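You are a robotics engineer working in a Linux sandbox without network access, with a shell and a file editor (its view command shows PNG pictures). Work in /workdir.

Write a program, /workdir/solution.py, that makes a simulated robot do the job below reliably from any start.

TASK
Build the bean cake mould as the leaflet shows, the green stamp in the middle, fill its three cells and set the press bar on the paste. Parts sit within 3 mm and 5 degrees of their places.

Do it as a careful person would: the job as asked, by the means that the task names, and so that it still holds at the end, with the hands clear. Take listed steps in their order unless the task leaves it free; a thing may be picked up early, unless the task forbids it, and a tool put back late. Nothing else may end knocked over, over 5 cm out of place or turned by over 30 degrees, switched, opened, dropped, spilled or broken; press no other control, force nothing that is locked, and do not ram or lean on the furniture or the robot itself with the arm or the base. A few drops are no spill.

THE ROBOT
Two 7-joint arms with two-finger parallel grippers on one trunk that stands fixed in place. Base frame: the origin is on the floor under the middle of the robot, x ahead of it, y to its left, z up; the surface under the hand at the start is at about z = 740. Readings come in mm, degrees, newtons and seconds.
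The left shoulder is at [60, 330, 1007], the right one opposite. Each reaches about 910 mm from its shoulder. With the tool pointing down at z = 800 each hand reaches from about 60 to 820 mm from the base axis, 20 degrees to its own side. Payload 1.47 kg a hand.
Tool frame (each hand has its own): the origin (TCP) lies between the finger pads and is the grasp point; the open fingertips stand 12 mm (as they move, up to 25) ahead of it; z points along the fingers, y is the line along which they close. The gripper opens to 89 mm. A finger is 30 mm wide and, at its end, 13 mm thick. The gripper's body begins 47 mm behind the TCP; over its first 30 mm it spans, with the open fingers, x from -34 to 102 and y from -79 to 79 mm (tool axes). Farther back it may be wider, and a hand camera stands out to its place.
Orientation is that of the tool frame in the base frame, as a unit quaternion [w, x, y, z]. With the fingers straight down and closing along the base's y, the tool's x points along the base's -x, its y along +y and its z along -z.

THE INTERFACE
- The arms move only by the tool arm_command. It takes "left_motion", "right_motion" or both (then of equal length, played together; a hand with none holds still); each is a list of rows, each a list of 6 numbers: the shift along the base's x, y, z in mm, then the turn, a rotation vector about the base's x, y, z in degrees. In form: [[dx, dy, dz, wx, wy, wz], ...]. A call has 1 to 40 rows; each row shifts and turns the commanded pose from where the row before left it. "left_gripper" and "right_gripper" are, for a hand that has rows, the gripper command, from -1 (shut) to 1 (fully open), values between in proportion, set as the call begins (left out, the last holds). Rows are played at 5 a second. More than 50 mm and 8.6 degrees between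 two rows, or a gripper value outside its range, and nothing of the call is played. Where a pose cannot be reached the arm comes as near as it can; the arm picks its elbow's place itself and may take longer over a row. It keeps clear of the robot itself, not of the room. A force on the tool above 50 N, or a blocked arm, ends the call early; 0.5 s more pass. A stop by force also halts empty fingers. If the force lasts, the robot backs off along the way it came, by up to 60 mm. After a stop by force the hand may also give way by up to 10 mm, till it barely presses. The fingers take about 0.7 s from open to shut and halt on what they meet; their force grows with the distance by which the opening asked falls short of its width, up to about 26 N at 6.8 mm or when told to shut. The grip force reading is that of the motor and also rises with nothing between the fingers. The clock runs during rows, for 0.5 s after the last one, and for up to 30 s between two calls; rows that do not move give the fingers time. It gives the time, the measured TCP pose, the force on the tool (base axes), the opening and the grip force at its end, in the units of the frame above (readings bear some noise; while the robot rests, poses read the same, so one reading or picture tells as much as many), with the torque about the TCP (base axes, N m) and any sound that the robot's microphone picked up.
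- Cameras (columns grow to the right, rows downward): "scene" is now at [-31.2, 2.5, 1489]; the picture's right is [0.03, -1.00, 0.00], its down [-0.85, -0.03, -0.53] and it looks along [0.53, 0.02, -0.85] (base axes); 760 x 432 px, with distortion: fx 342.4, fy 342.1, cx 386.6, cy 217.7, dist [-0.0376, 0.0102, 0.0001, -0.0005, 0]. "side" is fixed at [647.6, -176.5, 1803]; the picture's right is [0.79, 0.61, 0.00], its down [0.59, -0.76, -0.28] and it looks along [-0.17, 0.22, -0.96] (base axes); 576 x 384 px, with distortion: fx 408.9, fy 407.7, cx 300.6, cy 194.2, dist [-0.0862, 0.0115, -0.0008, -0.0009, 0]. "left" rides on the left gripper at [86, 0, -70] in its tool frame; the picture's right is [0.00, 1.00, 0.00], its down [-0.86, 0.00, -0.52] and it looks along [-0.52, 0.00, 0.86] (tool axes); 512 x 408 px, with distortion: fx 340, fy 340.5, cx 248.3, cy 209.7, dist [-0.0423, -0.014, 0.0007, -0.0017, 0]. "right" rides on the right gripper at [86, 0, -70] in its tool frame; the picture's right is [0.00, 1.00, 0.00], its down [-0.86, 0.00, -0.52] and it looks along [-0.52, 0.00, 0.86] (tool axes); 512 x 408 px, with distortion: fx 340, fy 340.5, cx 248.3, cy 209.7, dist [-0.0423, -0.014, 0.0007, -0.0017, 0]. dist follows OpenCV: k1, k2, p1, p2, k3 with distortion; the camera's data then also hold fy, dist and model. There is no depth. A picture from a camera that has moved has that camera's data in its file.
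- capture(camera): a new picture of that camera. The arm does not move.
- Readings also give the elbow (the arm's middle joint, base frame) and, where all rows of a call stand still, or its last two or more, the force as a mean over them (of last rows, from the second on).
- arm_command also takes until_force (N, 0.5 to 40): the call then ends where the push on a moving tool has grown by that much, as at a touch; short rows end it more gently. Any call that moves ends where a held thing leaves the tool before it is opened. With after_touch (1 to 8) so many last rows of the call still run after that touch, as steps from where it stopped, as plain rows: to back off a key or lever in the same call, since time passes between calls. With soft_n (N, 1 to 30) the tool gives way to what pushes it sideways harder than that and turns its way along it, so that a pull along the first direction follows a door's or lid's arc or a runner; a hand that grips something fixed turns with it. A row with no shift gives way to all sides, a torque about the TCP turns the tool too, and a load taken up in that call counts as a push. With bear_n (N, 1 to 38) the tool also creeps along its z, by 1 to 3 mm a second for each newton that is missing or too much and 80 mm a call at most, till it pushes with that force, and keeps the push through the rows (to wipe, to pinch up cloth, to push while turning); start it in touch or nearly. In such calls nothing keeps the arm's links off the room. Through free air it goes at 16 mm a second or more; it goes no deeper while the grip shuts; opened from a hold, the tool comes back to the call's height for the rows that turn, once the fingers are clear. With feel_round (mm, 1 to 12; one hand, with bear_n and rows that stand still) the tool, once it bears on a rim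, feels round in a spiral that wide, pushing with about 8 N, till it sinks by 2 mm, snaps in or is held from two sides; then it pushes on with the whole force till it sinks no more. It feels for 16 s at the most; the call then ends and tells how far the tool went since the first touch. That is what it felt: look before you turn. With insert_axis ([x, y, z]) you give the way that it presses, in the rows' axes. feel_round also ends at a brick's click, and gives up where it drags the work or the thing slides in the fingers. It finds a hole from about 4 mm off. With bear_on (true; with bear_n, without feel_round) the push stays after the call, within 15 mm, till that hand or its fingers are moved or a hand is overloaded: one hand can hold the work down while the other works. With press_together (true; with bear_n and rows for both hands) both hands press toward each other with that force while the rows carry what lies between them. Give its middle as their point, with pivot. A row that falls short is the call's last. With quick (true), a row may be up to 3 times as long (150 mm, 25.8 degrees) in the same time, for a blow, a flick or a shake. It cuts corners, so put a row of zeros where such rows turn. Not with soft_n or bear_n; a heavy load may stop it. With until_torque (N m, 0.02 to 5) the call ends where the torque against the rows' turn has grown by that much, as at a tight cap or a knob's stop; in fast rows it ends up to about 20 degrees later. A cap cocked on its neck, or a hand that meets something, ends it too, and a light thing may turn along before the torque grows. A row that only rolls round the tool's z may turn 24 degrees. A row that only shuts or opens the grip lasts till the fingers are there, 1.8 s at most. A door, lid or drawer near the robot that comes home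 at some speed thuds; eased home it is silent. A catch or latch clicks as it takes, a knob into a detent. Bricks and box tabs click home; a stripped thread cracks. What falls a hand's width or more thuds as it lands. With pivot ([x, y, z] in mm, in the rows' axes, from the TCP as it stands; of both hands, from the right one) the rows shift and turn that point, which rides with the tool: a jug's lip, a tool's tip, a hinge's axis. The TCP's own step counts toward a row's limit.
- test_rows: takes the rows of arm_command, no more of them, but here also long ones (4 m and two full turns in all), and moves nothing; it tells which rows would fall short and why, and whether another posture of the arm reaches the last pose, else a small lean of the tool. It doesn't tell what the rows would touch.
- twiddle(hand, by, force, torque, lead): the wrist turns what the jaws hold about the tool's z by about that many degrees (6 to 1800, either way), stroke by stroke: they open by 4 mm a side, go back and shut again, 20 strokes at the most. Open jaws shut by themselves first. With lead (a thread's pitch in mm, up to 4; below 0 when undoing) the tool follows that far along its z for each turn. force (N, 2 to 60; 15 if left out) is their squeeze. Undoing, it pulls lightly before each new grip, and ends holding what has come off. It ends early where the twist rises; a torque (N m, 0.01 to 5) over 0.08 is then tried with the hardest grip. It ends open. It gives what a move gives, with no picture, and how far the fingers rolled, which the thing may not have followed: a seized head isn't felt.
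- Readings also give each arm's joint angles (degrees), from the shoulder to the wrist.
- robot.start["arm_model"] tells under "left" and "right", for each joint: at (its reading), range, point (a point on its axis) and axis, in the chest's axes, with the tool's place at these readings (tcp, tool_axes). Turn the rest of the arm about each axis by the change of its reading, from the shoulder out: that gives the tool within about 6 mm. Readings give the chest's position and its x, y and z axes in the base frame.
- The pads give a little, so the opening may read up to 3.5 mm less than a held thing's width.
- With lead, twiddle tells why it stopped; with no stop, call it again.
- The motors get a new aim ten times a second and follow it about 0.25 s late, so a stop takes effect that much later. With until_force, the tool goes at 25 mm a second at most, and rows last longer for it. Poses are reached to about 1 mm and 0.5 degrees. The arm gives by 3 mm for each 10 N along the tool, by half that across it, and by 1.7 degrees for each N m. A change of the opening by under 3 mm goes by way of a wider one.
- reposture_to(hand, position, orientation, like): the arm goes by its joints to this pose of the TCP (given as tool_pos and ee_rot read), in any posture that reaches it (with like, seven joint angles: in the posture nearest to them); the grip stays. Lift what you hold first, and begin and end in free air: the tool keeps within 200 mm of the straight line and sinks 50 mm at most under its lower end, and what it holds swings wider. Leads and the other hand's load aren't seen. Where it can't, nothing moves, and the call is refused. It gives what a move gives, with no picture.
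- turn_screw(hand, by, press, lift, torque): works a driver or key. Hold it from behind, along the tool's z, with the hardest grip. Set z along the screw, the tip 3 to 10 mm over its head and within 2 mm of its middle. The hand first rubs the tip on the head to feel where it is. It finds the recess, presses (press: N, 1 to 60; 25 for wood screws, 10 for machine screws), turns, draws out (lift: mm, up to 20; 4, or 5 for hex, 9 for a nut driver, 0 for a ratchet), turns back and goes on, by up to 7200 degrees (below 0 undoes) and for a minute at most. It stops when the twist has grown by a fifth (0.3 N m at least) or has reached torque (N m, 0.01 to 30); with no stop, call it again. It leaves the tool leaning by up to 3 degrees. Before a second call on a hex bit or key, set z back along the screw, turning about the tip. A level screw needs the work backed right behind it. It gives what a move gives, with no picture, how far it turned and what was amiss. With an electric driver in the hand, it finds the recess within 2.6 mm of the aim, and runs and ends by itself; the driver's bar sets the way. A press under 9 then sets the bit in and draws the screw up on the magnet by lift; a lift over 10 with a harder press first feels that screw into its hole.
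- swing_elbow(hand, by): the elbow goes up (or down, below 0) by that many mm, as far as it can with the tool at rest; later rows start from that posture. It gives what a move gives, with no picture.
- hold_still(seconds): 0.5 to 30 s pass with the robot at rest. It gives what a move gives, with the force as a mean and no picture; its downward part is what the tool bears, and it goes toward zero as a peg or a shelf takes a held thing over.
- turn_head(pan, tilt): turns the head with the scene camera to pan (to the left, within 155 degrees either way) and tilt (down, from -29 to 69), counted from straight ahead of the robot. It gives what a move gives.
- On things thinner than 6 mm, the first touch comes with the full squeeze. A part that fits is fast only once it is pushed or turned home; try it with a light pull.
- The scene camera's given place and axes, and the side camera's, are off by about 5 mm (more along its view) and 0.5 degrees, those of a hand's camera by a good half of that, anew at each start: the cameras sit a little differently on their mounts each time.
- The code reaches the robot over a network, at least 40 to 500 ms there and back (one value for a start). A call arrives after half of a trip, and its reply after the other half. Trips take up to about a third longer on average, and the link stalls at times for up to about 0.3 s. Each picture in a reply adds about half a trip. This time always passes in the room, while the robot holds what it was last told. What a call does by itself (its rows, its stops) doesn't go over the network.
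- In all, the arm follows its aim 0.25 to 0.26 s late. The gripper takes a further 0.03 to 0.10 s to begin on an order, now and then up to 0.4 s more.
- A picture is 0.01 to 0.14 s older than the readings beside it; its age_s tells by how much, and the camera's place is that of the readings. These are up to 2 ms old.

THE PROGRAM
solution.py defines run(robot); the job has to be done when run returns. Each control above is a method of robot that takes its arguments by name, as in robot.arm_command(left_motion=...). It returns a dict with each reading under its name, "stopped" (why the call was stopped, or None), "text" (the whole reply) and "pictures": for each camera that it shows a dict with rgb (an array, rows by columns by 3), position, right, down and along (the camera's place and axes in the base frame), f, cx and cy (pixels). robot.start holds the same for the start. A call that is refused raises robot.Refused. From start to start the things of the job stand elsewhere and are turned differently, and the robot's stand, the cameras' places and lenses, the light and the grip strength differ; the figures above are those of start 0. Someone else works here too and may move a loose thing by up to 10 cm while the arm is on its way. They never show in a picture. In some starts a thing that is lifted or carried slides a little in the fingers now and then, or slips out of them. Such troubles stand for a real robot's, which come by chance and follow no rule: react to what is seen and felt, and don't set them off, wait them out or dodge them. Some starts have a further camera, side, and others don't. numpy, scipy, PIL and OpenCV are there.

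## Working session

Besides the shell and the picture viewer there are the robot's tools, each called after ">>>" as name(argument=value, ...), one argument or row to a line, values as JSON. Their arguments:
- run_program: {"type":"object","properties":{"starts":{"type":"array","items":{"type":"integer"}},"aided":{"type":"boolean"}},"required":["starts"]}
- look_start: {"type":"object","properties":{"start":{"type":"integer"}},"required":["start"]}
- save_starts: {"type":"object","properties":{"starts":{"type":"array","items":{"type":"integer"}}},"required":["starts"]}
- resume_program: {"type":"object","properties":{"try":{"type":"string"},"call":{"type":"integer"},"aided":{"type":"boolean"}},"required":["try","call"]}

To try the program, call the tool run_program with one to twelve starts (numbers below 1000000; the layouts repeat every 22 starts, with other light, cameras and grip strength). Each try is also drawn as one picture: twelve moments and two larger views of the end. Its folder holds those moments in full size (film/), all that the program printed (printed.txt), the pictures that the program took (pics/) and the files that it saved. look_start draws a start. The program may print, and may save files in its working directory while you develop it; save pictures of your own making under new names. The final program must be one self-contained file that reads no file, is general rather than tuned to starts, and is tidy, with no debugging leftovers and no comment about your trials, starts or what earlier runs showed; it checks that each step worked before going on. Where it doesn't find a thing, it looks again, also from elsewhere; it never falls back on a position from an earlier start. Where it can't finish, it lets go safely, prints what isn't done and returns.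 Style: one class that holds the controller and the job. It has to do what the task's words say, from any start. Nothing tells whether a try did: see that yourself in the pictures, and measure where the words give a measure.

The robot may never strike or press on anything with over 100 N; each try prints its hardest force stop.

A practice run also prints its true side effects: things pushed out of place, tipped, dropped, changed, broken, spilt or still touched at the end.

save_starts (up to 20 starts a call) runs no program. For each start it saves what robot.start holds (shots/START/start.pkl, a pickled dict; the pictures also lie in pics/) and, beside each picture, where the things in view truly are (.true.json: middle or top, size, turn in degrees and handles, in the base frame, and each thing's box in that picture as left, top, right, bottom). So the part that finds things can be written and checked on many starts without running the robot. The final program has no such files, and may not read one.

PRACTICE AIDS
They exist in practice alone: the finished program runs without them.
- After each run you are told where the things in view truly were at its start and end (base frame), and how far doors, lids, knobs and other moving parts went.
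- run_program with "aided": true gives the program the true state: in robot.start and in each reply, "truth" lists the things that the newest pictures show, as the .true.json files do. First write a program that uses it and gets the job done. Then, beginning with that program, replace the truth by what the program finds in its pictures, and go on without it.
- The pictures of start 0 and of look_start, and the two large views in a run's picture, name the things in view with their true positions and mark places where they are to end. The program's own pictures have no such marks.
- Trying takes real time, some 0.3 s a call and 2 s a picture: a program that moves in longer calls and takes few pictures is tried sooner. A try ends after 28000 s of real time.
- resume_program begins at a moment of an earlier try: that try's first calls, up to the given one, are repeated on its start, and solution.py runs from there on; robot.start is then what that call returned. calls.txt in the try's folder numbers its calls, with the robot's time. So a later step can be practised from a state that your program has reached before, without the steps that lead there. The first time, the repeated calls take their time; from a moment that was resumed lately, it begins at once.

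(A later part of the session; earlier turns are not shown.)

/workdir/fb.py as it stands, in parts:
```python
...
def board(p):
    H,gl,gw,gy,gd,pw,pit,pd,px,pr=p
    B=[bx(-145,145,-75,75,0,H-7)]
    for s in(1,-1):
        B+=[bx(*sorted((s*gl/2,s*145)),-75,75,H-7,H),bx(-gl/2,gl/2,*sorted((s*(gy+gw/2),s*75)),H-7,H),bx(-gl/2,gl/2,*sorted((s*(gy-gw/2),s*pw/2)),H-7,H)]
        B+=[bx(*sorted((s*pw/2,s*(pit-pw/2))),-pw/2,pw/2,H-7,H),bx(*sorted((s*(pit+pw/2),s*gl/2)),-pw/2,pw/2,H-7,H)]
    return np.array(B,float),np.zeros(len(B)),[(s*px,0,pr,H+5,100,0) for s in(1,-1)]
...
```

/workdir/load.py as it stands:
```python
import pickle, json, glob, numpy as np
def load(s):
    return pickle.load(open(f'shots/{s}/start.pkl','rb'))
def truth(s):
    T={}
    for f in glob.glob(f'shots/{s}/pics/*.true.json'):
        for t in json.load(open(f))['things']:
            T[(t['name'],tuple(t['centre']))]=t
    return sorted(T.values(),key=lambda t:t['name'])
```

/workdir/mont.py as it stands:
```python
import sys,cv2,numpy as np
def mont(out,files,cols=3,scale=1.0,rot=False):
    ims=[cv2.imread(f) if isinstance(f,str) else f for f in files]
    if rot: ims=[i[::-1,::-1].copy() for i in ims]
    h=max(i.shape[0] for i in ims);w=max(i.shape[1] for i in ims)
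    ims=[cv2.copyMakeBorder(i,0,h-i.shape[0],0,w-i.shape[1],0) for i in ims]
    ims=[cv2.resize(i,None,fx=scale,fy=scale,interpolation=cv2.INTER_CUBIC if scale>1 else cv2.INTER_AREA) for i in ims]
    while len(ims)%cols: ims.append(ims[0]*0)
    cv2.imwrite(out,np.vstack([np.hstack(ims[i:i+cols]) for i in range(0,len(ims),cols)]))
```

```bash
cd /workdir; mkdir -p src; cat > src/a_geom.py <<'E'
"""Builds the bean cake mould: stamps, rails, cross slats, paste blocks, press bar.

Each part is found by fitting a model of its edges to the hand cameras' pictures. A held part and
the board are measured in one picture, the part is lowered under a force guard, and its seat is
checked before the next part is taken. Lengths are in mm, angles in degrees, poses are 4 x 4.
"""
from itertools import product
from types import SimpleNamespace

import cv2
import numpy as np
from numpy.linalg import inv, norm
from scipy.optimize import least_squares
from scipy.spatial.transform import Rotation

TABLE_Z = 740.0
BOARD_TOP = 24.0
POST_TOP = 112.0
FULL_OPENING = 89.0
SIDE = {"left": 1, "right": -1}


# ---------------------------------------------------------------- poses and boxes

def pose(position=(0, 0, 0), turn=(0, 0, 0)):
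    matrix = np.eye(4)
    matrix[:3, :3] = Rotation.from_rotvec(turn, degrees=True).as_matrix()
    matrix[:3, 3] = position
    return matrix


def shift(x=0.0, y=0.0, z=0.0):
    return pose((x, y, z))


def spin(x=0.0, y=0.0, z=0.0):
    return pose(turn=(x, y, z))


def turn_of(matrix):
    return Rotation.from_matrix(matrix[:3, :3]).as_rotvec(degrees=True)


def twist_of(matrix):
    return np.r_[matrix[:3, 3], turn_of(matrix)]


def yaw_of(matrix):
    return np.degrees(np.arctan2(matrix[1, 0], matrix[0, 0]))


def tilt_of(matrix):
    return np.degrees(np.arccos(np.clip(matrix[2, 2], -1, 1)))


def mapped(matrix, points):
    return np.asarray(points) @ matrix[:3, :3].T + matrix[:3, 3]


def unit(vectors):
    return vectors / np.maximum(norm(vectors, axis=-1, keepdims=True), 1e-9)


def tool_pose(position, heading=0.0, lean=0.0):
    """Fingers down, the camera looking towards the heading, the tips leaning that way."""
    return pose(position) @ spin(z=heading) @ spin(y=180 - lean)


def box(x, y, z):
    """Low and high corner; a single number stands for a span of that much to either side."""
    return np.array([(-s, s) if np.isscalar(s) else sorted(s) for s in (x, y, z)], float).T


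def corners(boxes):
    return np.array([corner for one in boxes for corner in product(*one.T)])


def box_distance(boxes, points):
    """The least distance of the points from the boxes, below zero inside."""
    beyond = np.maximum(boxes[:, 0] - points[:, None], points[:, None] - boxes[:, 1])
    return np.min(norm(np.maximum(beyond, 0), axis=2) + np.minimum(beyond.max(2), 0), initial=np.inf)


def hidden(boxes, points, eye, margin):
    """For each point, whether one of the boxes, grown by the margin, stands between it and the eye."""
    ray = np.where(np.abs(eye - points) < 1e-9, 1e-9, eye - points)[:, None]
    low = (boxes[:, 0] - margin - points[:, None]) / ray
    high = (boxes[:, 1] + margin - points[:, None]) / ray
    enter, leave = np.minimum(low, high).max(2), np.maximum(low, high).min(2)
    return ((leave > enter) & (leave > 0) & (enter < 1)).any(1)


# ---------------------------------------------------------------- shapes

def rectangle(half_x, half_y, x=0.0, y=0.0):
    return np.array([(-half_x, -half_y), (half_x, -half_y), (half_x, half_y), (-half_x, half_y)]) + (x, y)


def circle(radius, x):
    angles = np.radians(np.arange(0, 360, 15))
    return np.c_[x + radius * np.cos(angles), radius * np.sin(angles)]


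def prism(outline, low, high, radius=0.0, rims=(0, 1), sides=True, step=3.0):
    """Samples on the edges of an outline (anticlockwise; clockwise for a hole) drawn out along z.

    A sample is a row of five vectors: point, tangent, both faces' normals, and the edge's radius.
    """
    def spaced(length):
        count = max(1, int((length - 2 * radius) / step))
        return radius + (length - 2 * radius) * (np.arange(count) + 0.8) / (count + 0.6)

    points = np.c_[outline, np.zeros(len(outline))]
    spans = np.roll(points, -1, 0) - points
    up = np.array([0.0, 0.0, 1.0])
    normals = np.cross(unit(spans), up)
    rows = []
    for point, span, normal, before in zip(points, spans, normals, np.roll(normals, 1, 0)):
        for rim, along in product(rims, spaced(norm(span))):
            place = point + along * unit(span) + (low, high)[rim] * up
            rows.append([place, unit(span), normal, (2 * rim - 1) * up, [radius] * 3])
        if sides and np.cross(before, normal)[2] > 0:
            rounding = [radius if abs(before @ normal) < 0.1 else 0.0] * 3
            rows += [[point + (low + z) * up, up, before, normal, rounding] for z in spaced(high - low)]
    return np.array(rows)


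def box_edges(one, radius=0.0, step=3.0):
    outline = rectangle(*(one[1, :2] - one[0, :2]) / 2, *one[:, :2].mean(0))
    return prism(outline, *one[:, 2], radius, step=step)


def make_shape(colour, hull, boxes, edges):
    """The hull serves the coarse search, the edges the fine fit, the boxes hiding and clearance."""
    edges = np.concatenate(edges)
    step = np.clip(np.ptp(hull, axis=0).max() / 10, 7, 20)
    return SimpleNamespace(colour=colour, hull=hull, boxes=np.array(boxes), edges=edges,
                           outline=box_edges(hull, step=step), middle=hull.mean(0),
                           points=np.r_[edges[::2, 0], corners(boxes)])


def notched_shape(colour, length, thickness, height, notches, width, from_top):
    depth, chamfer = 15.3, 1.5
    outline = [(-length / 2, 0), (length / 2, 0), (length / 2, height)]
    for x in sorted(notches, reverse=True):
        side = [(width / 2 + chamfer, height), (width / 2, height - chamfer), (width / 2, height - depth)]
        outline += [(x + u, z) for u, z in side] + [(x - u, z) for u, z in side[::-1]]
    outline.append((-length / 2, height))
    ends = [-length / 2] + [x + s * width / 2 for x in sorted(notches) for s in (-1, 1)] + [length / 2]
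    back, teeth = (0, height - depth), (height - depth, height)
    if not from_top:
        outline = [(x, height - z) for x, z in outline[::-1]]
        back, teeth = (depth, height), (0, depth)
    boxes = [box(length / 2, thickness / 2, back)]
    boxes += [box(span, thickness / 2, teeth) for span in zip(ends[::2], ends[1::2])]
    edges = prism(outline, -thickness / 2, thickness / 2, 0.6, step=2.0)[:, :, [0, 2, 1]]
    return make_shape(colour, box(length / 2, thickness / 2, (0, height)), boxes, [edges])


def board_shape():
    slab = box(145, 75, (0, BOARD_TOP))
    hollows = [rectangle(18.75, 18.75, x=x) for x in (-60, 0, 60)]
    hollows += [rectangle(108.75, 6.75, y=y) for y in (-31, 31)]
    edges = [box_edges(slab, step=4.0)]
    edges += [prism(hollow[::-1], 0, BOARD_TOP, rims=(1,), sides=False, step=4.0) for hollow in hollows]
    edges += [prism(circle(5, x), BOARD_TOP + 3, 100, rims=(), step=4.0) for x in (-122, 122)]
    posts = [box((x - 4.5, x + 4.5), 4.5, (BOARD_TOP, POST_TOP)) for x in (-122, 122)]
    return make_shape("wood", slab, [slab] + posts, edges)


def stamp_shape(colour):
    plate = box(23.5, 23.5, (5, 13))
    return make_shape(colour, plate, [plate, box(18, 18, (0, 5))], [box_edges(plate, 0.5, step=2.0)])


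def paste_shape():
    block = box(21, 21, (0, 34))
    return make_shape("yellow", block, [block], [box_edges(block, 3.0, step=2.0)])


def bar_shape():
    beam, handle = box(108, 22, (12, 26)), box(40, 11, (16, 50))
    pads = [box((x - 22, x + 22), 22, (0, 12)) for x in (-60, 0, 60)]
    edges = [box_edges(beam, 2.0), box_edges(handle, 5.0)] + [box_edges(pad, 0.5) for pad in pads]
    edges += [prism(circle(18, x), 12, 26) for x in (-122, 122)]
    edges += [prism(circle(7.4, x)[::-1], 12, 26, rims=(1,), sides=False) for x in (-122, 122)]
    eyes = [box((x - 15, x + 15), 15, (12, 26)) for x in (-122, 122)]
    return make_shape("wood", box(138, 21, (10, 26)), [beam, handle] + pads + eyes, edges)


SHAPES = {
    "board": board_shape(),
    "press bar": bar_shape(),
    "rail": notched_shape("wood", 216, 12, 35, (-90, -30, 30, 90), 11.2, from_top=True),
    "slat": notched_shape("pale wood", 110, 10, 30, (-31, 31), 13.2, from_top=False),
    "paste": paste_shape(),
    "green stamp": stamp_shape("green"),
    "red stamp": stamp_shape("red"),
    "black stamp": stamp_shape("black"),
}


def tip_reach(opening):
    """How far the fingertips stand ahead of the TCP: they ride on a parallelogram of 55 mm links."""
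    return np.sqrt(55 ** 2 - (opening / 2 - 9) ** 2) - 30


def finger_boxes(opening):
    tip, inner = tip_reach(opening), opening / 2
    layers = [(15, 0, 7, 0, 44), (9, 7, 14, 3, 44), (16, 2, 19, 37, 75), (14, 19, 32, 48, 75)]
    return np.array([box(half, (s * (inner + near), s * (inner + far)), (tip - front, tip - back))
                     for half, near, far, front, back in layers for s in (-1, 1)])


def hand_boxes(opening):
    body = [box(30, 50, (-85, -46)), box((-56, 40), 52, (-160, -85)), box(9, 79, (-90, -44)),
            box((70, 104), 16, (-100, -59)), box((40, 90), 8, (-135, -80)), box(48, 48, (-290, -160))]
    return np.r_[finger_boxes(opening), body]
E
cat > src/b_vision.py <<'E'


# ---------------------------------------------------------------- pictures

def white_of(rgb):
    """The colour of the white table in a picture, or None where too little of it shows."""
    pixels = rgb[::4, ::4].reshape(-1, 3).astype(np.float32)
    top = pixels.max(1)
    pale = (top - pixels.min(1) < 0.2 * top) & (top > 0.65 * np.percentile(top, 97))
    return np.median(pixels[pale], axis=0) if pale.mean() > 0.04 else None


def colour_maps(rgb, white):
    """For each colour of a part, how well each pixel fits it, from 0 to 1."""
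    balanced = cv2.GaussianBlur(rgb, (0, 0), 0.7) / white.astype(np.float32)
    hue, saturation, value = cv2.split(cv2.cvtColor(balanced, cv2.COLOR_RGB2HSV))
    hue = np.where(hue > 300, hue - 360, hue)

    def within(channel, low, high, soft):
        return np.clip(np.minimum(channel - low, high - channel) / soft + 0.5, 0, 1)

    tinted = within(saturation, 0.22, 2, 0.1) * within(value, 0.1, 9, 0.05)
    maps = {
        "wood": tinted * within(hue, 3, 33, 4),
        "pale wood": tinted * within(hue, 31, 44, 4) * within(saturation, 0, 0.68, 0.1),
        "yellow": within(saturation, 0.36, 2, 0.1) * within(hue, 43, 66, 4),
        "green": within(saturation, 0.12, 2, 0.08) * within(hue, 80, 175, 10),
        "red": tinted * within(hue, -25, 6, 4),
        "black": within(value, -1, 0.42, 0.1) * within(saturation * value, -1, 0.075, 0.03),
    }
    gilt = tinted * within(hue, 0, 100, 4)
    for name in ("green", "red", "black"):
        solid = cv2.morphologyEx(maps[name], cv2.MORPH_OPEN, np.ones((2, 2)))
        maps[name] = np.maximum(maps[name], gilt * cv2.morphologyEx(solid, cv2.MORPH_CLOSE, np.ones((15, 15))))
    return maps


def project(view, points):
    """Pixels of points given in the camera's frame, and whether each lies in the picture."""
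    depth = np.maximum(points[..., 2], 1e-3)
    x, y = np.clip(points[..., 0] / depth, -2, 2), np.clip(points[..., 1] / depth, -2, 2)
    k1, k2, p1, p2 = view.distortion
    r = x * x + y * y
    gain = 1 + r * (k1 + k2 * r)
    u = view.focal[0] * (x * gain + 2 * p1 * x * y + p2 * (r + 2 * x * x)) + view.centre[0]
    v = view.focal[1] * (y * gain + 2 * p2 * x * y + p1 * (r + 2 * y * y)) + view.centre[1]
    rows, columns = view.rgb.shape[:2]
    inside = (depth > 10) & (r < 2.5) & (u > 3) & (v > 3) & (u < columns - 4) & (v < rows - 4)
    return np.stack([u, v], -1), inside


def covered(view, solids):
    """The pixels that solids (pose, boxes, margin) cover."""
    mask = np.zeros(view.rgb.shape[:2], np.uint8)
    for where, boxes, margin in solids:
        for one in boxes:
            points = mapped(inv(view.pose) @ where, corners([one + [[-margin], [margin]]]))
            pixels = points[:, :2] / np.maximum(points[:, 2:], 5) * view.focal + view.centre
            if points[:, 2].max() > 5:
                cv2.fillConvexPoly(mask, cv2.convexHull(pixels.round().astype(np.int32)), 1)
    return mask > 0


def colour_at(view, field, points):
    """A map's values at points in the camera's frame; NaN outside the picture."""
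    pixels, inside = project(view, points)
    pixels = np.where(inside[..., None], pixels + 0.5, 0).astype(np.int32)
    return np.where(inside, field[pixels[..., 1], pixels[..., 0]], np.nan)


def facing(edges, eye):
    """Which edges face the eye, which of them are contours, and the way out of the shape there."""
    sight = unit(eye - edges[:, 0])
    first, second = (sight * edges[:, 2]).sum(-1), (sight * edges[:, 3]).sum(-1)
    contour = first * second < 0
    outward = np.where(contour[..., None], np.abs(second)[..., None] * edges[:, 2]
                       + np.abs(first)[..., None] * edges[:, 3], edges[:, 2] + edges[:, 3])
    return np.maximum(first, second) > 0, contour, unit(outward)


def outline_scores(views, fields, shape, poses):
    """For each pose, how well the part's colour fills its contour and ends there (at most 1)."""
    edges = shape.outline.astype(np.float32)
    total, seen, expected = np.zeros((3, len(poses)))
    for view, field in zip(views, fields):
        local = (inv(view.pose) @ poses).astype(np.float32)
        back, origin = local[:, :3, :3].transpose(0, 2, 1), local[:, None, :3, 3]
        _, contour, outward = facing(edges, -origin @ local[:, :3, :3])
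        step = np.maximum(3.0, 1.5 * origin[..., 2:] / view.focal[0]).astype(np.float32) * outward
        inner = colour_at(view, field, (edges[:, 0] - step) @ back + origin)
        outer = colour_at(view, field, (edges[:, 0] + step) @ back + origin)
        known = contour & ~np.isnan(inner)
        total += np.where(known, inner * (1 - 0.7 * np.nan_to_num(outer, nan=0.3)), 0).sum(1)
        seen += known.sum(1)
        expected = np.maximum(expected, contour.sum(1))
    return total / np.maximum(seen, 0.5 * expected)


def visible_edges(view, shape, where, solids):
    """Points, tangents and weights of the edge samples that show in a view (in the part's frame)."""
    eye = (inv(where) @ view.pose)[:3, 3]
    shown, contour, outward = facing(shape.edges, eye)
    sharp = (shape.edges[:, 2] * shape.edges[:, 3]).sum(1) < 0.8
    keep = contour | (shown & sharp & (shape.edges[:, 4, 0] < 4))
    keep &= project(view, mapped(inv(view.pose) @ where, shape.edges[:, 0]))[1]
    edges, contour, outward = shape.edges[keep], contour[keep], outward[keep]
    keep = ~hidden(shape.boxes, edges[:, 0], eye, -0.1)
    for other, boxes, margin in solids:
        to_other = inv(other) @ where
        keep &= ~hidden(boxes, mapped(to_other, edges[:, 0]), mapped(to_other, eye), margin)
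    points = edges[:, 0] + edges[:, 4] * (outward - edges[:, 2] - edges[:, 3])
    weights = np.where(contour, 1.0, 0.5 / np.maximum(1, edges[:, 4, 0]))
    return points[keep], edges[keep, 1], weights[keep]


def find_edges(view, pixels, normals, reach):
    """Offset along each normal to the likeliest colour edge within reach pixels, and its strength."""
    offsets = np.arange(-reach - 1, reach + 1.01, 0.25)
    profile = 0
    for aside in (-1, 0, 1):
        start = pixels + aside * normals[:, ::-1] * (-1, 1)
        grid = (start[:, None] + offsets[:, None] * normals[:, None]).astype(np.float32)
        profile = profile + cv2.remap(view.rgb, grid, None, cv2.INTER_CUBIC, borderMode=cv2.BORDER_REPLICATE) / 3
    slope = norm(profile[:, 4:] - profile[:, :-4], axis=2)
    before, middle, after, offsets = slope[:, :-2], slope[:, 1:-1], slope[:, 2:], offsets[3:-3]
    merit = ((middle > before) & (middle >= after)) * np.sqrt(middle) * np.exp(-(offsets / reach) ** 2)
    best = np.arange(len(merit)), merit.argmax(1)
    bend = np.minimum(before[best] - 2 * middle[best] + after[best], -1e-6)
    fraction = np.clip(0.5 * (before[best] - after[best]) / bend, -1, 1)
    return offsets[best[1]] + 0.25 * fraction, middle[best] * (merit[best] > 0)


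def edge_equations(view, shape, where, frame, solids, reach):
    """Rows of: how an edge sample moves (px) per twist about the frame, its offset, weight, strength."""
    points, tangents, weights = visible_edges(view, shape, where, view.hand + solids)
    if not len(points):
        return np.zeros((0, 9))
    to_frame, to_camera = inv(frame) @ where, inv(view.pose) @ frame
    points, tangents = mapped(to_frame, points), tangents @ to_frame[:3, :3].T
    in_camera = mapped(to_camera, points)
    pixels = project(view, in_camera)[0]
    rates = np.stack([project(view, in_camera + 0.01 * axis)[0] - pixels for axis in to_camera[:3, :3].T], -1) * 100
    normals = unit((rates @ tangents[..., None])[..., 0])[:, ::-1] * (-1, 1)
    gradient = (normals[:, None] @ rates)[:, 0]
    scale = view.focal[0] / np.median(in_camera[:, 2])
    offsets, strength = find_edges(view, pixels, normals, np.clip(reach * scale, 2, 16))
    return np.c_[gradient, np.radians(np.cross(points, gradient)), offsets, weights, strength]


def fit_edges(views, shape, guess, frame, spread, solids=(), reaches=(4, 2.5, 1.5, 0.8, 0.5)):
    """Refine a pose on the edges, held to the guess by its spread (six values about the frame).

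    Gives the pose and its support: the share of its contour that has an edge in the pictures.
    """
    stiffness = np.diag(1.0 / np.square(spread))
    where = guess
    for reach in reaches:
        rows = np.concatenate([edge_equations(view, shape, where, frame, list(solids), reach) for view in views])
        if len(rows) < 15:
            return guess, 0.0
        rates, offsets, weights, strength = rows[:, :6], *rows[:, 6:].T
        drift = twist_of(inv(frame) @ where @ inv(guess) @ frame)
        step = np.zeros(6)
        for tolerance in np.maximum(0.35, np.percentile(np.abs(offsets), 75) * np.array([2, 1, 0.7, 0.5, 0.35])):
            trust = 4 * weights * np.clip((strength - 3) / 20, 0, 1) / (1 + ((offsets - rates @ step) / tolerance) ** 2)
            step = np.linalg.solve(rates.T * trust @ rates + stiffness, rates.T * trust @ offsets - stiffness @ drift)
        where = frame @ pose(step[:3], step[3:]) @ inv(frame) @ where
    agrees = (np.abs(offsets - rates @ step) < 1.0) & (strength > 5)
    return where, np.average(agrees, weights=weights ** 2)
E
cat > col.py <<'E'
exec(open('src/a_geom.py').read()+open('src/b_vision.py').read())
from load import *
from mont import mont
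def mkview(p):
    M=np.eye(4);M[:3,:3]=Rotation.from_matrix(np.array([p['right'],p['down'],p['along']]).T).as_matrix();M[:3,3]=p['position']
    return SimpleNamespace(rgb=p['rgb'].astype(np.float32),pose=M,focal=np.array([p['f'],p['fy']]),centre=np.array([p['cx'],p['cy']]),distortion=p['dist'][:4],hand=[])
COL={'wood':(0,60,160),'pale wood':(255,160,0),'yellow':(0,255,255),'green':(0,255,0),'red':(255,0,255),'black':(90,90,90)}
def paint(rgb):
    m=colour_maps(rgb.astype(np.float32),white_of(rgb));return np.clip(sum(m[k][...,None]*np.array(c) for k,c in COL.items()),0,255).astype(np.uint8)
if __name__=='__main__':
    out=[]
    for s in range(0,22):
        d=load(s)
        for h in('left','right'):
            out.append(paint(d['pictures'][h]['rgb'])[::-1,::-1][120:].copy())
    mont('pics/a.png',out[:30],6,.6)
E
python3 col.py
```

```text
(no output)
```

View /workdir/pics/a.png

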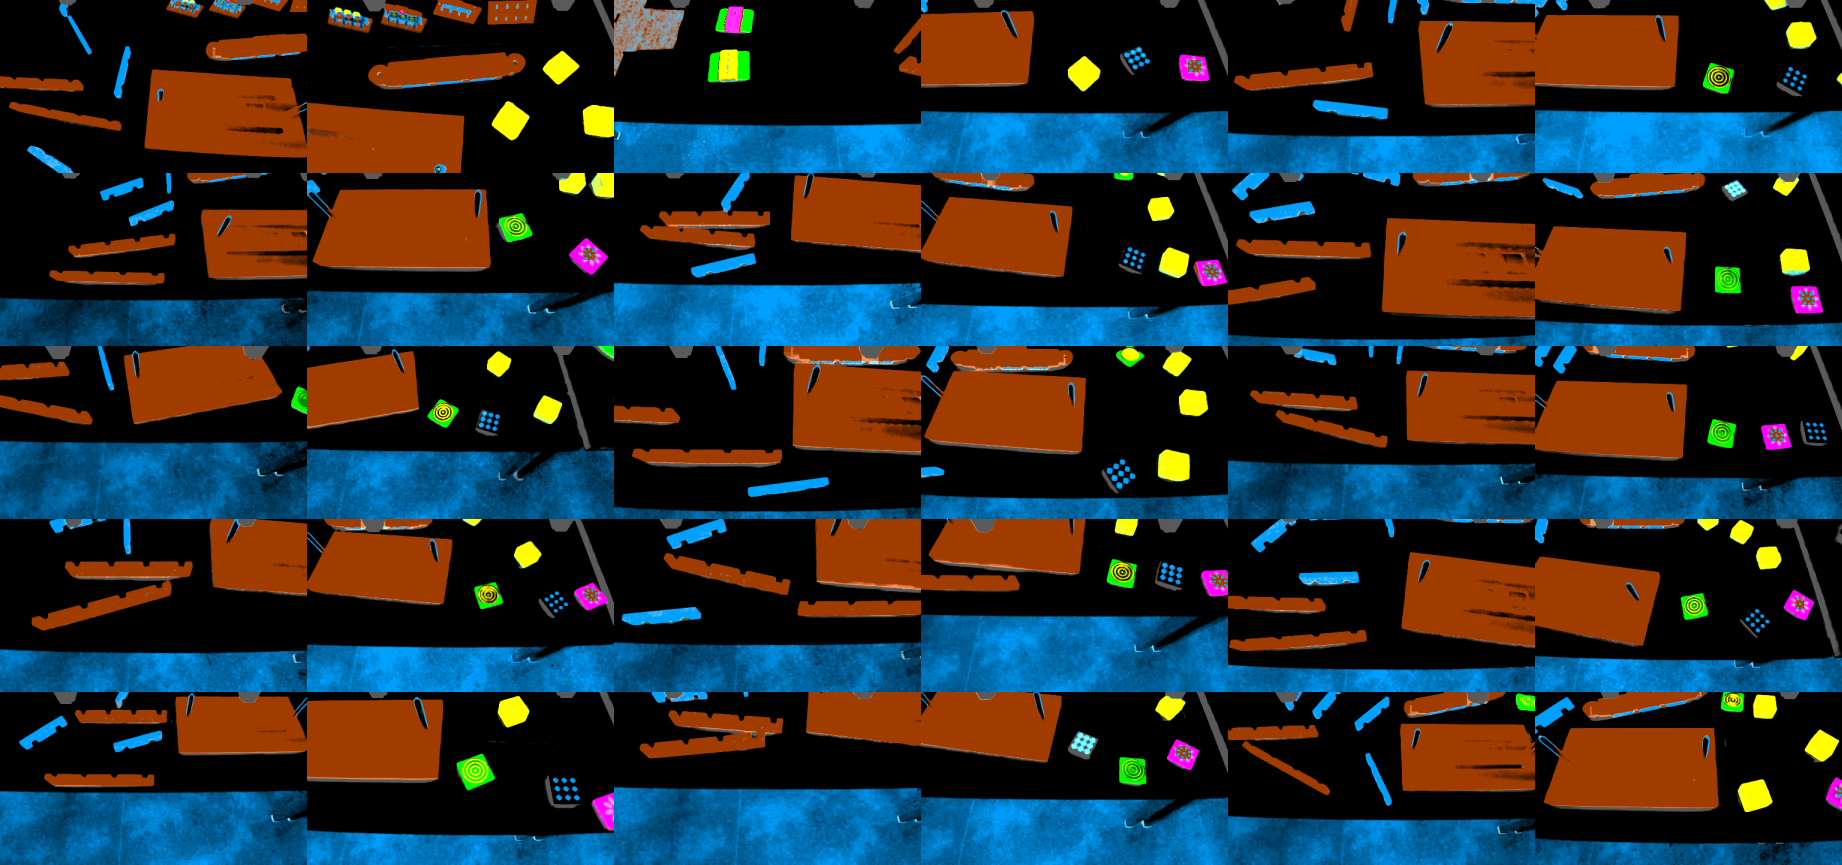

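```bash
cd /workdir; cat > col2.py <<'E'
exec(open('col.py').read().split("if __name__")[0])
out=[]
for s in range(22):
    d=load(s);p=d['pictures']['right'];v=mkview(p)
    t=[t for t in truth(s) if t['name']=='lattice stamp'][0]
    uv,ok=project(v,mapped(inv(v.pose),[t['centre']]))
    if not ok[0] or (uv<30).any(): continue
    u,w=uv[0].astype(int);c=p['rgb'][w-30:w+30,u-30:u+30];W=white_of(p['rgb'])
    b=(c[20:40,20:40]/W).reshape(-1,3);b=b[np.argsort(b[:,0])]
    print(s,W,b[20:120].mean(0).round(2),b[-60:].mean(0).round(2),end=' | ' if len(out)%2==0 else '\n');out.append(c[:,:,::-1])
mont('pics/a.png',out,10,2)
E
python3 col2.py
```

```text
1 [196. 189. 185.] [0.52 0.5  0.5 ] [1.07 0.94 0.64] | 2 [207. 185. 172.] [0.72 0.71 0.72] [1.09 0.97 0.72]
3 [177. 178. 185.] [0.21 0.21 0.21] [0.92 0.79 0.49] | 4 [185. 183. 174.] [0.6  0.6  0.61] [1.05 0.93 0.66]
5 [167. 162. 159.] [0.25 0.23 0.21] [0.98 0.85 0.54] | 6 [153. 163. 181.] [0.45 0.45 0.46] [1.02 0.89 0.61]
7 [165. 170. 179.] [0.47 0.47 0.5 ] [1.02 0.88 0.59] | 8 [186. 194. 199.] [0.69 0.7  0.72] [1.1  0.99 0.75]
9 [169. 154. 148.] [0.64 0.63 0.65] [1.05 0.93 0.69] | 10 [187. 184. 191.] [0.49 0.49 0.49] [1.07 0.94 0.67]
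11 [151. 147. 142.] [0.72 0.72 0.77] [1.14 1.01 0.75] | 12 [183. 185. 186.] [0.77 0.78 0.8 ] [1.11 0.98 0.73]
13 [187. 185. 176.] [0.29 0.28 0.27] [0.97 0.84 0.51] | 14 [186. 194. 207.] [0.24 0.24 0.24] [0.88 0.77 0.5 ]
15 [185. 182. 182.] [0.63 0.63 0.66] [1.08 0.96 0.71] | 16 [172. 169. 159.] [0.4  0.39 0.39] [0.98 0.86 0.57]
17 [151. 150. 154.] [0.53 0.52 0.53] [1.12 0.98 0.67] | 18 [189. 184. 175.] [0.46 0.46 0.45] [1.06 0.93 0.66]
19 [207. 210. 215.] [0.53 0.53 0.53] [1.05 0.92 0.67] | 20 [156. 163. 173.] [0.27 0.25 0.22] [0.87 0.74 0.45]
21 [159. 157. 152.] [0.74 0.73 0.76] [1.1  0.98 0.75] | 
```

View /workdir/pics/a.png

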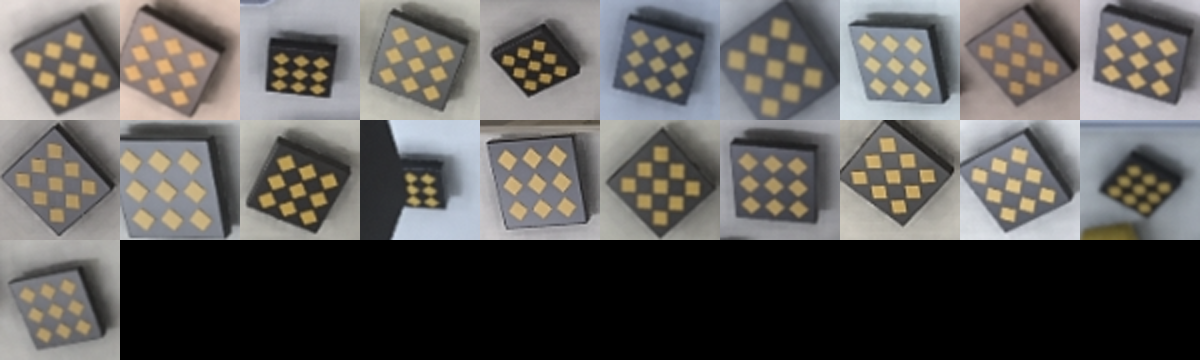

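```bash
cd /workdir; python3 - <<'E'
s=open('src/b_vision.py').read()
a=s.index("def colour_maps");b=s.index("def project")
s=s[:a]+'''def colour_maps(rgb, white, scale):
    """For each colour of a part, how well each pixel fits it, from 0 to 1 (scale: pixels a mm)."""
    balanced = cv2.GaussianBlur(rgb, (0, 0), 0.7) / white.astype(np.float32)
    hue, saturation, value = cv2.split(cv2.cvtColor(balanced, cv2.COLOR_RGB2HSV))
    hue = np.where(hue > 300, hue - 360, hue)

    def within(channel, low, high, soft):
        return np.clip(np.minimum(channel - low, high - channel) / soft + 0.5, 0, 1)

    def morph(field, kind, size):
        return cv2.morphologyEx(field, kind, np.ones((int(size * scale) | 1,) * 2))

    tinted = within(saturation, 0.2, 2, 0.1) * within(value, 0.1, 9, 0.05)
    maps = {
        "tinted": tinted,
        "wood": within(saturation, 0.14, 2, 0.1) * within(value, 0.1, 9, 0.05) * within(hue, 3, 33, 4),
        "pale wood": tinted * within(hue, 31, 44, 4) * within(saturation, 0, 0.68, 0.1),
        "yellow": within(saturation, 0.33, 2, 0.1) * within(hue, 43, 66, 4),
        "green": within(saturation, 0.12, 2, 0.08) * within(hue, 80, 175, 10),
        "red": tinted * within(hue, -25, 6, 4),
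    }
    # The stamps bear gilt patterns. The black one turns grey in glare, so its pattern stands for it.
    gilt = tinted * within(hue, 0, 100, 4)
    for name in ("green", "red"):
        maps[name] = np.maximum(maps[name], gilt * morph(morph(maps[name], cv2.MORPH_OPEN, 2), cv2.MORPH_CLOSE, 20))
    taken = np.maximum(morph(gilt, cv2.MORPH_OPEN, 13), np.maximum(maps["green"], maps["red"]))
    dots = tinted * within(hue, 28, 55, 4) * (1 - morph(taken, cv2.MORPH_DILATE, 5))
    maps["black"] = morph(morph(dots, cv2.MORPH_CLOSE, 12), cv2.MORPH_DILATE, 9)
    return maps


'''+s[b:]
s+='''

def colour_fields(views, colour, solids=()):
    """Each view's map of a colour, NaN where the hand or one of the solids covers it."""
    return [np.where(covered(view, view.hand + list(solids)), np.nan, view.maps[colour]) for view in views]


def grid_poses(start, frame, *steps):
    """The start pose moved about the frame by each combination of the steps (x, y, z and turns)."""
    twists = np.stack(np.meshgrid(*steps), -1).reshape(-1, 6).astype(float)
    moves = np.tile(np.eye(4), (len(twists), 1, 1))
    moves[:, :3, :3] = Rotation.from_rotvec(twists[:, 3:], degrees=True).as_matrix()
    moves[:, :3, 3] = twists[:, :3]
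    return frame @ moves @ inv(frame) @ start


def steps(span, step):
    return np.arange(-span, span + step / 2, step)


def in_colour(views, fields, points):
    """Whether a point shows the colour in some view, and another colour in none."""
    values = np.array([colour_at(view, field, mapped(inv(view.pose), points)) for view, field in zip(views, fields)])
    return (values > 0.4).any(0), ~(values < 0.15).any(0)


def table_poses(views, fields, shape, rest, zone, step):
    """Poses of a part resting in a zone (a box) that the colour in the views leaves possible."""
    size = np.ptp(shape.hull, axis=0)
    x, y = np.meshgrid(*(np.arange(low, high, step) for low, high in zone.T[:2]))
    middle = mapped(rest, shape.middle)
    places = np.c_[x.ravel(), y.ravel(), np.full(x.size, zone[0, 2] + middle[2])]
    places = places[np.logical_and(*in_colour(views, fields, places))]
    period = 90 if size[0] == size[1] and rest[2, 2] ** 2 > 0.5 else 180
    poses = []
    for yaw in np.arange(0, period, min(7.5, 90 * step / size[0])):
        turned = spin(z=yaw) @ shift(*-middle) @ rest
        keep = places
        for reach in (0.4, -0.4, 0.2, -0.2):
            keep = keep[in_colour(views, fields, keep + reach * size[0] * turned[:3, 0])[1]]
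        across = 1.5 * norm(size[1:]) * spin(z=yaw)[:3, 1]
        ends = [in_colour(views, fields, keep + side * across) for side in (-1, 1)]
        keep = keep[~np.all(ends, axis=(0, 1))]
        some = np.tile(turned, (len(keep), 1, 1))
        some[:, :3, 3] += keep
        poses.append(some)
    return np.concatenate(poses)


def best_poses(views, fields, shape, poses, count, apart, least):
    """The best scoring poses, no two with both their ends nearer to each other than apart."""
    scores = np.concatenate([np.zeros(0)] + [outline_scores(views, fields, shape, poses[i:i + 2000])
                                             for i in range(0, len(poses), 2000)])
    middles = poses[:, :3, :3] @ shape.middle + poses[:, :3, 3]
    axes = poses[:, :3, 0] * (shape.hull[1, 0] - shape.hull[1, 1])
    found = []
    while len(found) < count and scores.max(initial=0) > least:
        best = scores.argmax()
        found.append(poses[best])
        swing = np.minimum(norm(axes - axes[best], axis=1), norm(axes + axes[best], axis=1))
        scores[norm(middles - middles[best], axis=1) + swing < apart] = 0
    return found


# ---------------------------------------------------------------- the arm

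def arm_forward(arm, angles):
    """The tool's pose in the chest's frame, and how it moves (mm, degrees) per degree of each joint."""
    axes, points = np.array(arm["axis"]), np.array(arm["point"])
    turns = Rotation.from_rotvec(axes * (angles - arm["at"])[:, None], degrees=True).as_matrix()
    rotation, offset = np.eye(3), np.zeros(3)
    for i, turn in enumerate(turns):
        offset = offset + rotation @ (points[i] - turn @ points[i])
        rotation = rotation @ turn
        axes[i], points[i] = rotation @ axes[i], rotation @ points[i] + offset
    tool = shift(*rotation @ arm["tcp"] + offset)
    tool[:3, :3] = rotation @ np.array(arm["tool_axes"]).T
    return tool, np.c_[np.radians(np.cross(axes, tool[:3, 3] - points)), axes].T


def arm_posture(arm, target):
    """Joint angles that reach a pose in the chest's frame with the elbow high and bent, or None."""
    limits = np.array(arm["range"]) + (8, -8)
    limits[3] = (40, 177)
    radial = target[:3, 3] - arm["point"][0]
    guess = np.array([np.degrees(np.arctan2(radial[1], radial[0])) * arm["axis"][0][2], 10, 0, 100, 0, 65, 0])
    tool, rates = arm_forward(arm, guess)
    roll = (turn_of(target @ inv(tool)) @ rates[3:, 6] + 180) % 360 - 180
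    for last in [roll] + [roll - 360 * np.sign(roll)] * int(abs(roll) > 140):
        angles = np.r_[guess[:6], last]
        for _ in range(40):
            tool, rates = arm_forward(arm, angles)
            error = np.r_[target[:3, 3] - tool[:3, 3], turn_of(target @ inv(tool))]
            beyond = np.clip(angles, *limits.T) - angles
            rows = np.r_[rates, np.diag(3.0 * (beyond != 0)), 0.02 * np.eye(7)[2:3], 0.05 * np.eye(7)]
            step = np.linalg.lstsq(rows, np.r_[error, 3 * beyond, -0.02 * angles[2], np.zeros(7)], rcond=None)[0]
            angles = angles + step * min(1, 20 / np.abs(step).max())
            if np.abs(step).max() < 0.2:
                break
        if np.abs(error).max() < 0.7 and np.abs(beyond).max() < 2 and abs(angles[2]) < 75:
            return angles
    return None
'''
open('src/b_vision.py','w').write(s)
E
cat > src/c_robot.py <<'E'


# ---------------------------------------------------------------- the controller and the job

CAMERA = shift(86.2, 0, -69.2) @ spin(y=-31.1) @ spin(z=90)
TRAVEL_Z = TABLE_Z + 210


class MouldBuilder:
    def __init__(self, robot):
        self.robot = robot
        self.state = robot.start
        self.chest = shift(*robot.start["chest position"])
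        self.aim = {hand: self.tool(hand) for hand in SIDE}
        self.mount = {camera: np.eye(4) for camera in ("left", "right", "scene")}
        self.white = {}
        self.parked = set()
        self.board = None
        self.stands = []
        self.loose = []
        self.built = []

    # ------------------------------------------------------------ moving

    def tool(self, hand):
        matrix = shift(*self.state[f"{hand}_tool_pos"])
        matrix[:3, :3] = Rotation.from_quat(np.roll(self.state[f"{hand}_ee_rot"], -1)).as_matrix()
        return matrix

    def opening(self, hand):
        return self.state[f"{hand}_opening"]

    def posture(self, hand, target):
        return arm_posture(self.robot.start["arm_model"][hand], inv(self.chest) @ target)

    def play(self, hand, path, opening=None, **guards):
        """Run the tool through the poses, a row each; False if the robot stopped on the way."""
        if opening is not None:
            guards[f"{hand}_gripper"] = float(np.clip(2 * opening / FULL_OPENING - 1, -1, 1))
        for first in range(0, len(path), 40):
            poses = [self.aim[hand]] + path[first:first + 40]
            self.state = self.robot.arm_command(**{f"{hand}_motion": rows_between(poses)}, **guards)
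            self.aim[hand] = poses[-1]
            if self.state["stopped"] or "out of reach" in self.state["text"]:
                self.aim[hand] = nearest_on_path(poses, self.tool(hand))
                return False
        return True

    def move(self, hand, target, step=35.0, **options):
        return self.play(hand, straight_path(self.aim[hand], target, step), **options)

    def nudge(self, hand, x=0.0, y=0.0, z=0.0, **options):
        return self.move(hand, shift(x, y, z) @ self.aim[hand], **options)

    def set_opening(self, hand, opening):
        rows = 2 + int(abs(self.opening(hand) - opening) / 25)
        return self.play(hand, [self.aim[hand]] * rows, opening)

    def reposture(self, hand, target):
        """Go through free air to a pose, in the posture with the elbow high."""
        angles = self.posture(hand, target)
        orientation = np.roll(Rotation.from_matrix(target[:3, :3]).as_quat(), 1)
        like = {} if angles is None else {"like": angles.tolist()}
        try:
            self.state = self.robot.reposture_to(hand=hand, position=target[:3, 3].tolist(),
                                                 orientation=orientation.tolist(), **like)
        except self.robot.Refused:
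            return False
        arrived = norm(self.tool(hand)[:3, 3] - target[:3, 3]) < 3 and not self.state["stopped"]
        self.aim[hand] = target if arrived else self.tool(hand)
        return arrived

    def gate(self, hand, where):
        """A pose over the near half of the table, from which a straight way leads to the given one."""
        gate = where.copy()
        gate[2, 3] = max(gate[2, 3], TRAVEL_Z)
        if self.board is not None:
            gate[0, 3] = min(gate[0, 3], self.board[0, 3] + 80)
        return gate

    def travel(self, hand, target):
        """Take the empty hand over everything on the table to a pose, the other hand out of its way."""
        other = "left" if hand == "right" else "right"
        if other not in self.parked and hand in self.parked:
            self.park(other)
        self.parked.discard(hand)
        here = self.aim[hand]
        way_out = over_path(here, self.gate(hand, here))
        gate = self.gate(hand, target)
        return (self.play(hand, way_out) and self.reposture(hand, gate)
                and self.play(hand, over_path(target, gate)[-2::-1] + [target]))

    def park(self, hand):
        if hand not in self.parked:
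            self.travel(hand, tool_pose((300, 520 * SIDE[hand], TABLE_Z + 300), 90 * SIDE[hand]))
            self.parked.add(hand)

    # ------------------------------------------------------------ looking

    def look(self, camera):
        picture = self.robot.capture(camera=camera)["pictures"][camera]
        given = shift(*picture["position"])
        given[:3, :3] = Rotation.from_matrix(np.array([picture[k] for k in ("right", "down", "along")]).T).as_matrix()
        view = SimpleNamespace(rgb=picture["rgb"].astype(np.float32), given=given, pose=given @ self.mount[camera],
                               focal=np.array([picture["f"], picture.get("fy", picture["f"])]),
                               centre=np.array([picture["cx"], picture["cy"]]),
                               distortion=[float(k) for k in picture.get("dist", (0, 0, 0, 0))[:4]],
                               tool=given @ inv(CAMERA), hand=[])
        if camera in SIDE:
            view.hand = [(view.tool, finger_boxes(self.opening(camera)), 1.0)]
        white = white_of(view.rgb)
        self.white[camera] = white if white is not None else self.white.get(camera, np.full(3, 180.0))
        distance = (given[2, 3] - TABLE_Z - 15) / max(0.5, -given[2, 2])
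        view.maps = colour_maps(view.rgb, self.white[camera], view.focal[0] / max(distance, 100))
        return view

    def look_from(self, hand, point, distance, heading, lean=0.0):
        """A picture of a point from the first of some like poses that the arm reaches, or None."""
        for nearer, more_lean in ((1.0, 0), (0.92, 10), (0.85, 20), (0.8, 30)):
            turned = tool_pose(point, heading, lean + more_lean)
            target = turned @ CAMERA @ shift(z=-distance * nearer) @ inv(CAMERA)
            target[:3, 3] -= turned[:3, :3] @ CAMERA[:3, 3]
            lowest = mapped(target, corners(hand_boxes(FULL_OPENING)))[:, 2].min()
            if lowest > TABLE_Z + POST_TOP + 15 and self.posture(hand, target) is not None and self.travel(hand, target):
                return self.look(hand)
        return None
E
cat > src/path.py <<'E'


def straight_path(start, end, step, roll=0.0):
    """Poses from start (left out) to end; roll is the share of the turn made about the tool's z."""
    turn = turn_of(inv(start) @ end @ spin(z=-roll))
    travel = end[:3, 3] - start[:3, 3]
    count = int(np.ceil(max(1, norm(travel) / step, (norm(turn) + abs(roll)) / 8)))
    return [shift(*share * travel) @ start @ spin(*share * turn) @ spin(z=share * roll)
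            for share in np.arange(1, count + 1) / count]


def over_path(start, end, step=35.0):
    """Straight up to the height of the end (less where the way leads back), then on to it."""
    rise, back = end[2, 3] - start[2, 3], norm((end - start)[:2, 3])
    corner = shift(z=rise if back < 60 else min(rise, max(0.0, TABLE_Z + 150 - start[2, 3]))) @ start
    return [start] + straight_path(start, corner, step) + straight_path(corner, end, step)


def rows_between(poses):
    return [np.r_[(after - before)[:3, 3], turn_of(after @ inv(before))].tolist()
            for before, after in zip(poses, poses[1:])]


def nearest_on_path(poses, tool):
    """Where on a path a stopped tool's commanded pose lies; the tool's own pose if it is far off."""
    fine = [poses[0]] + [p for a, b in zip(poses, poses[1:]) for p in straight_path(a, b, 0.25)]
    offsets = [norm((p - tool)[:3, 3]) + 50 * norm((p - tool)[:3, :3]) for p in fine]
    return fine[np.argmin(offsets)] if min(offsets) < 5 else tool
E
cat > src/d_tmp.py <<'E'

    def find_board(self):
        view = self.look("scene")
        shape = SHAPES["board"]
        fields = colour_fields([view], "wood")
        poses = table_poses([view], fields, shape, np.eye(4), box((200, 850), 450, (TABLE_Z, TABLE_Z)), 10)
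        found = best_poses([view], fields, shape, poses, 1, 50, 0.6)
        print(len(poses), [twist_of(f).round(1) for f in found])
        self.board = found[0]


def run(robot):
    import pickle, time
    np.set_printoptions(precision=1, suppress=True, linewidth=200)
    b = MouldBuilder(robot)
    for hand in SIDE:
        b.park(hand)
    views = {}
    views['scene'] = b.look('scene')
    b.find_board()
    c = b.board[:3, 3] + (0, 0, 24)
    T = {}
    for hand, s in SIDE.items():
        shots = [('c0', c, 280, -s * 5, 0), ('c1', c, 290, 90 * s, -15), ('c2', c, 290, -100 * s, 10), ('c3', c, 250, -s * 30, 15),
                 ('s0', c + (20, s * 310, -10), 420, s * 15, -12), ('s1', c + (190, s * 290, -10), 400, s * 35, 0), ('s2', c + (170, s * 0, -10), 380, s * -10, 0)]
        for name, p, d, h, l in shots:
            t = robot.start and b.state['time_s']
            v = b.look_from(hand, p, d, h, l)
            print(hand, name, v is not None, b.aim[hand][:3, 3], b.state[hand + '_joint angles'], b.posture(hand, b.aim[hand]), round(b.state['time_s'] - t, 1))
            views[hand + name] = v
            for t in b.robot.hold_still(seconds=0.5)['truth']:
                T[t['name'], tuple(t['centre'])] = t
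    for v in views.values():
        if v is not None:
            v.maps = None; v.rgb = v.rgb.astype(np.uint8)
    pickle.dump((views, list(T.values()), b.board), open('views.pkl', 'wb'))
E
cat src/a_geom.py src/b_vision.py src/path.py src/c_robot.py src/d_tmp.py > solution.py
```

```text
(no output)
```

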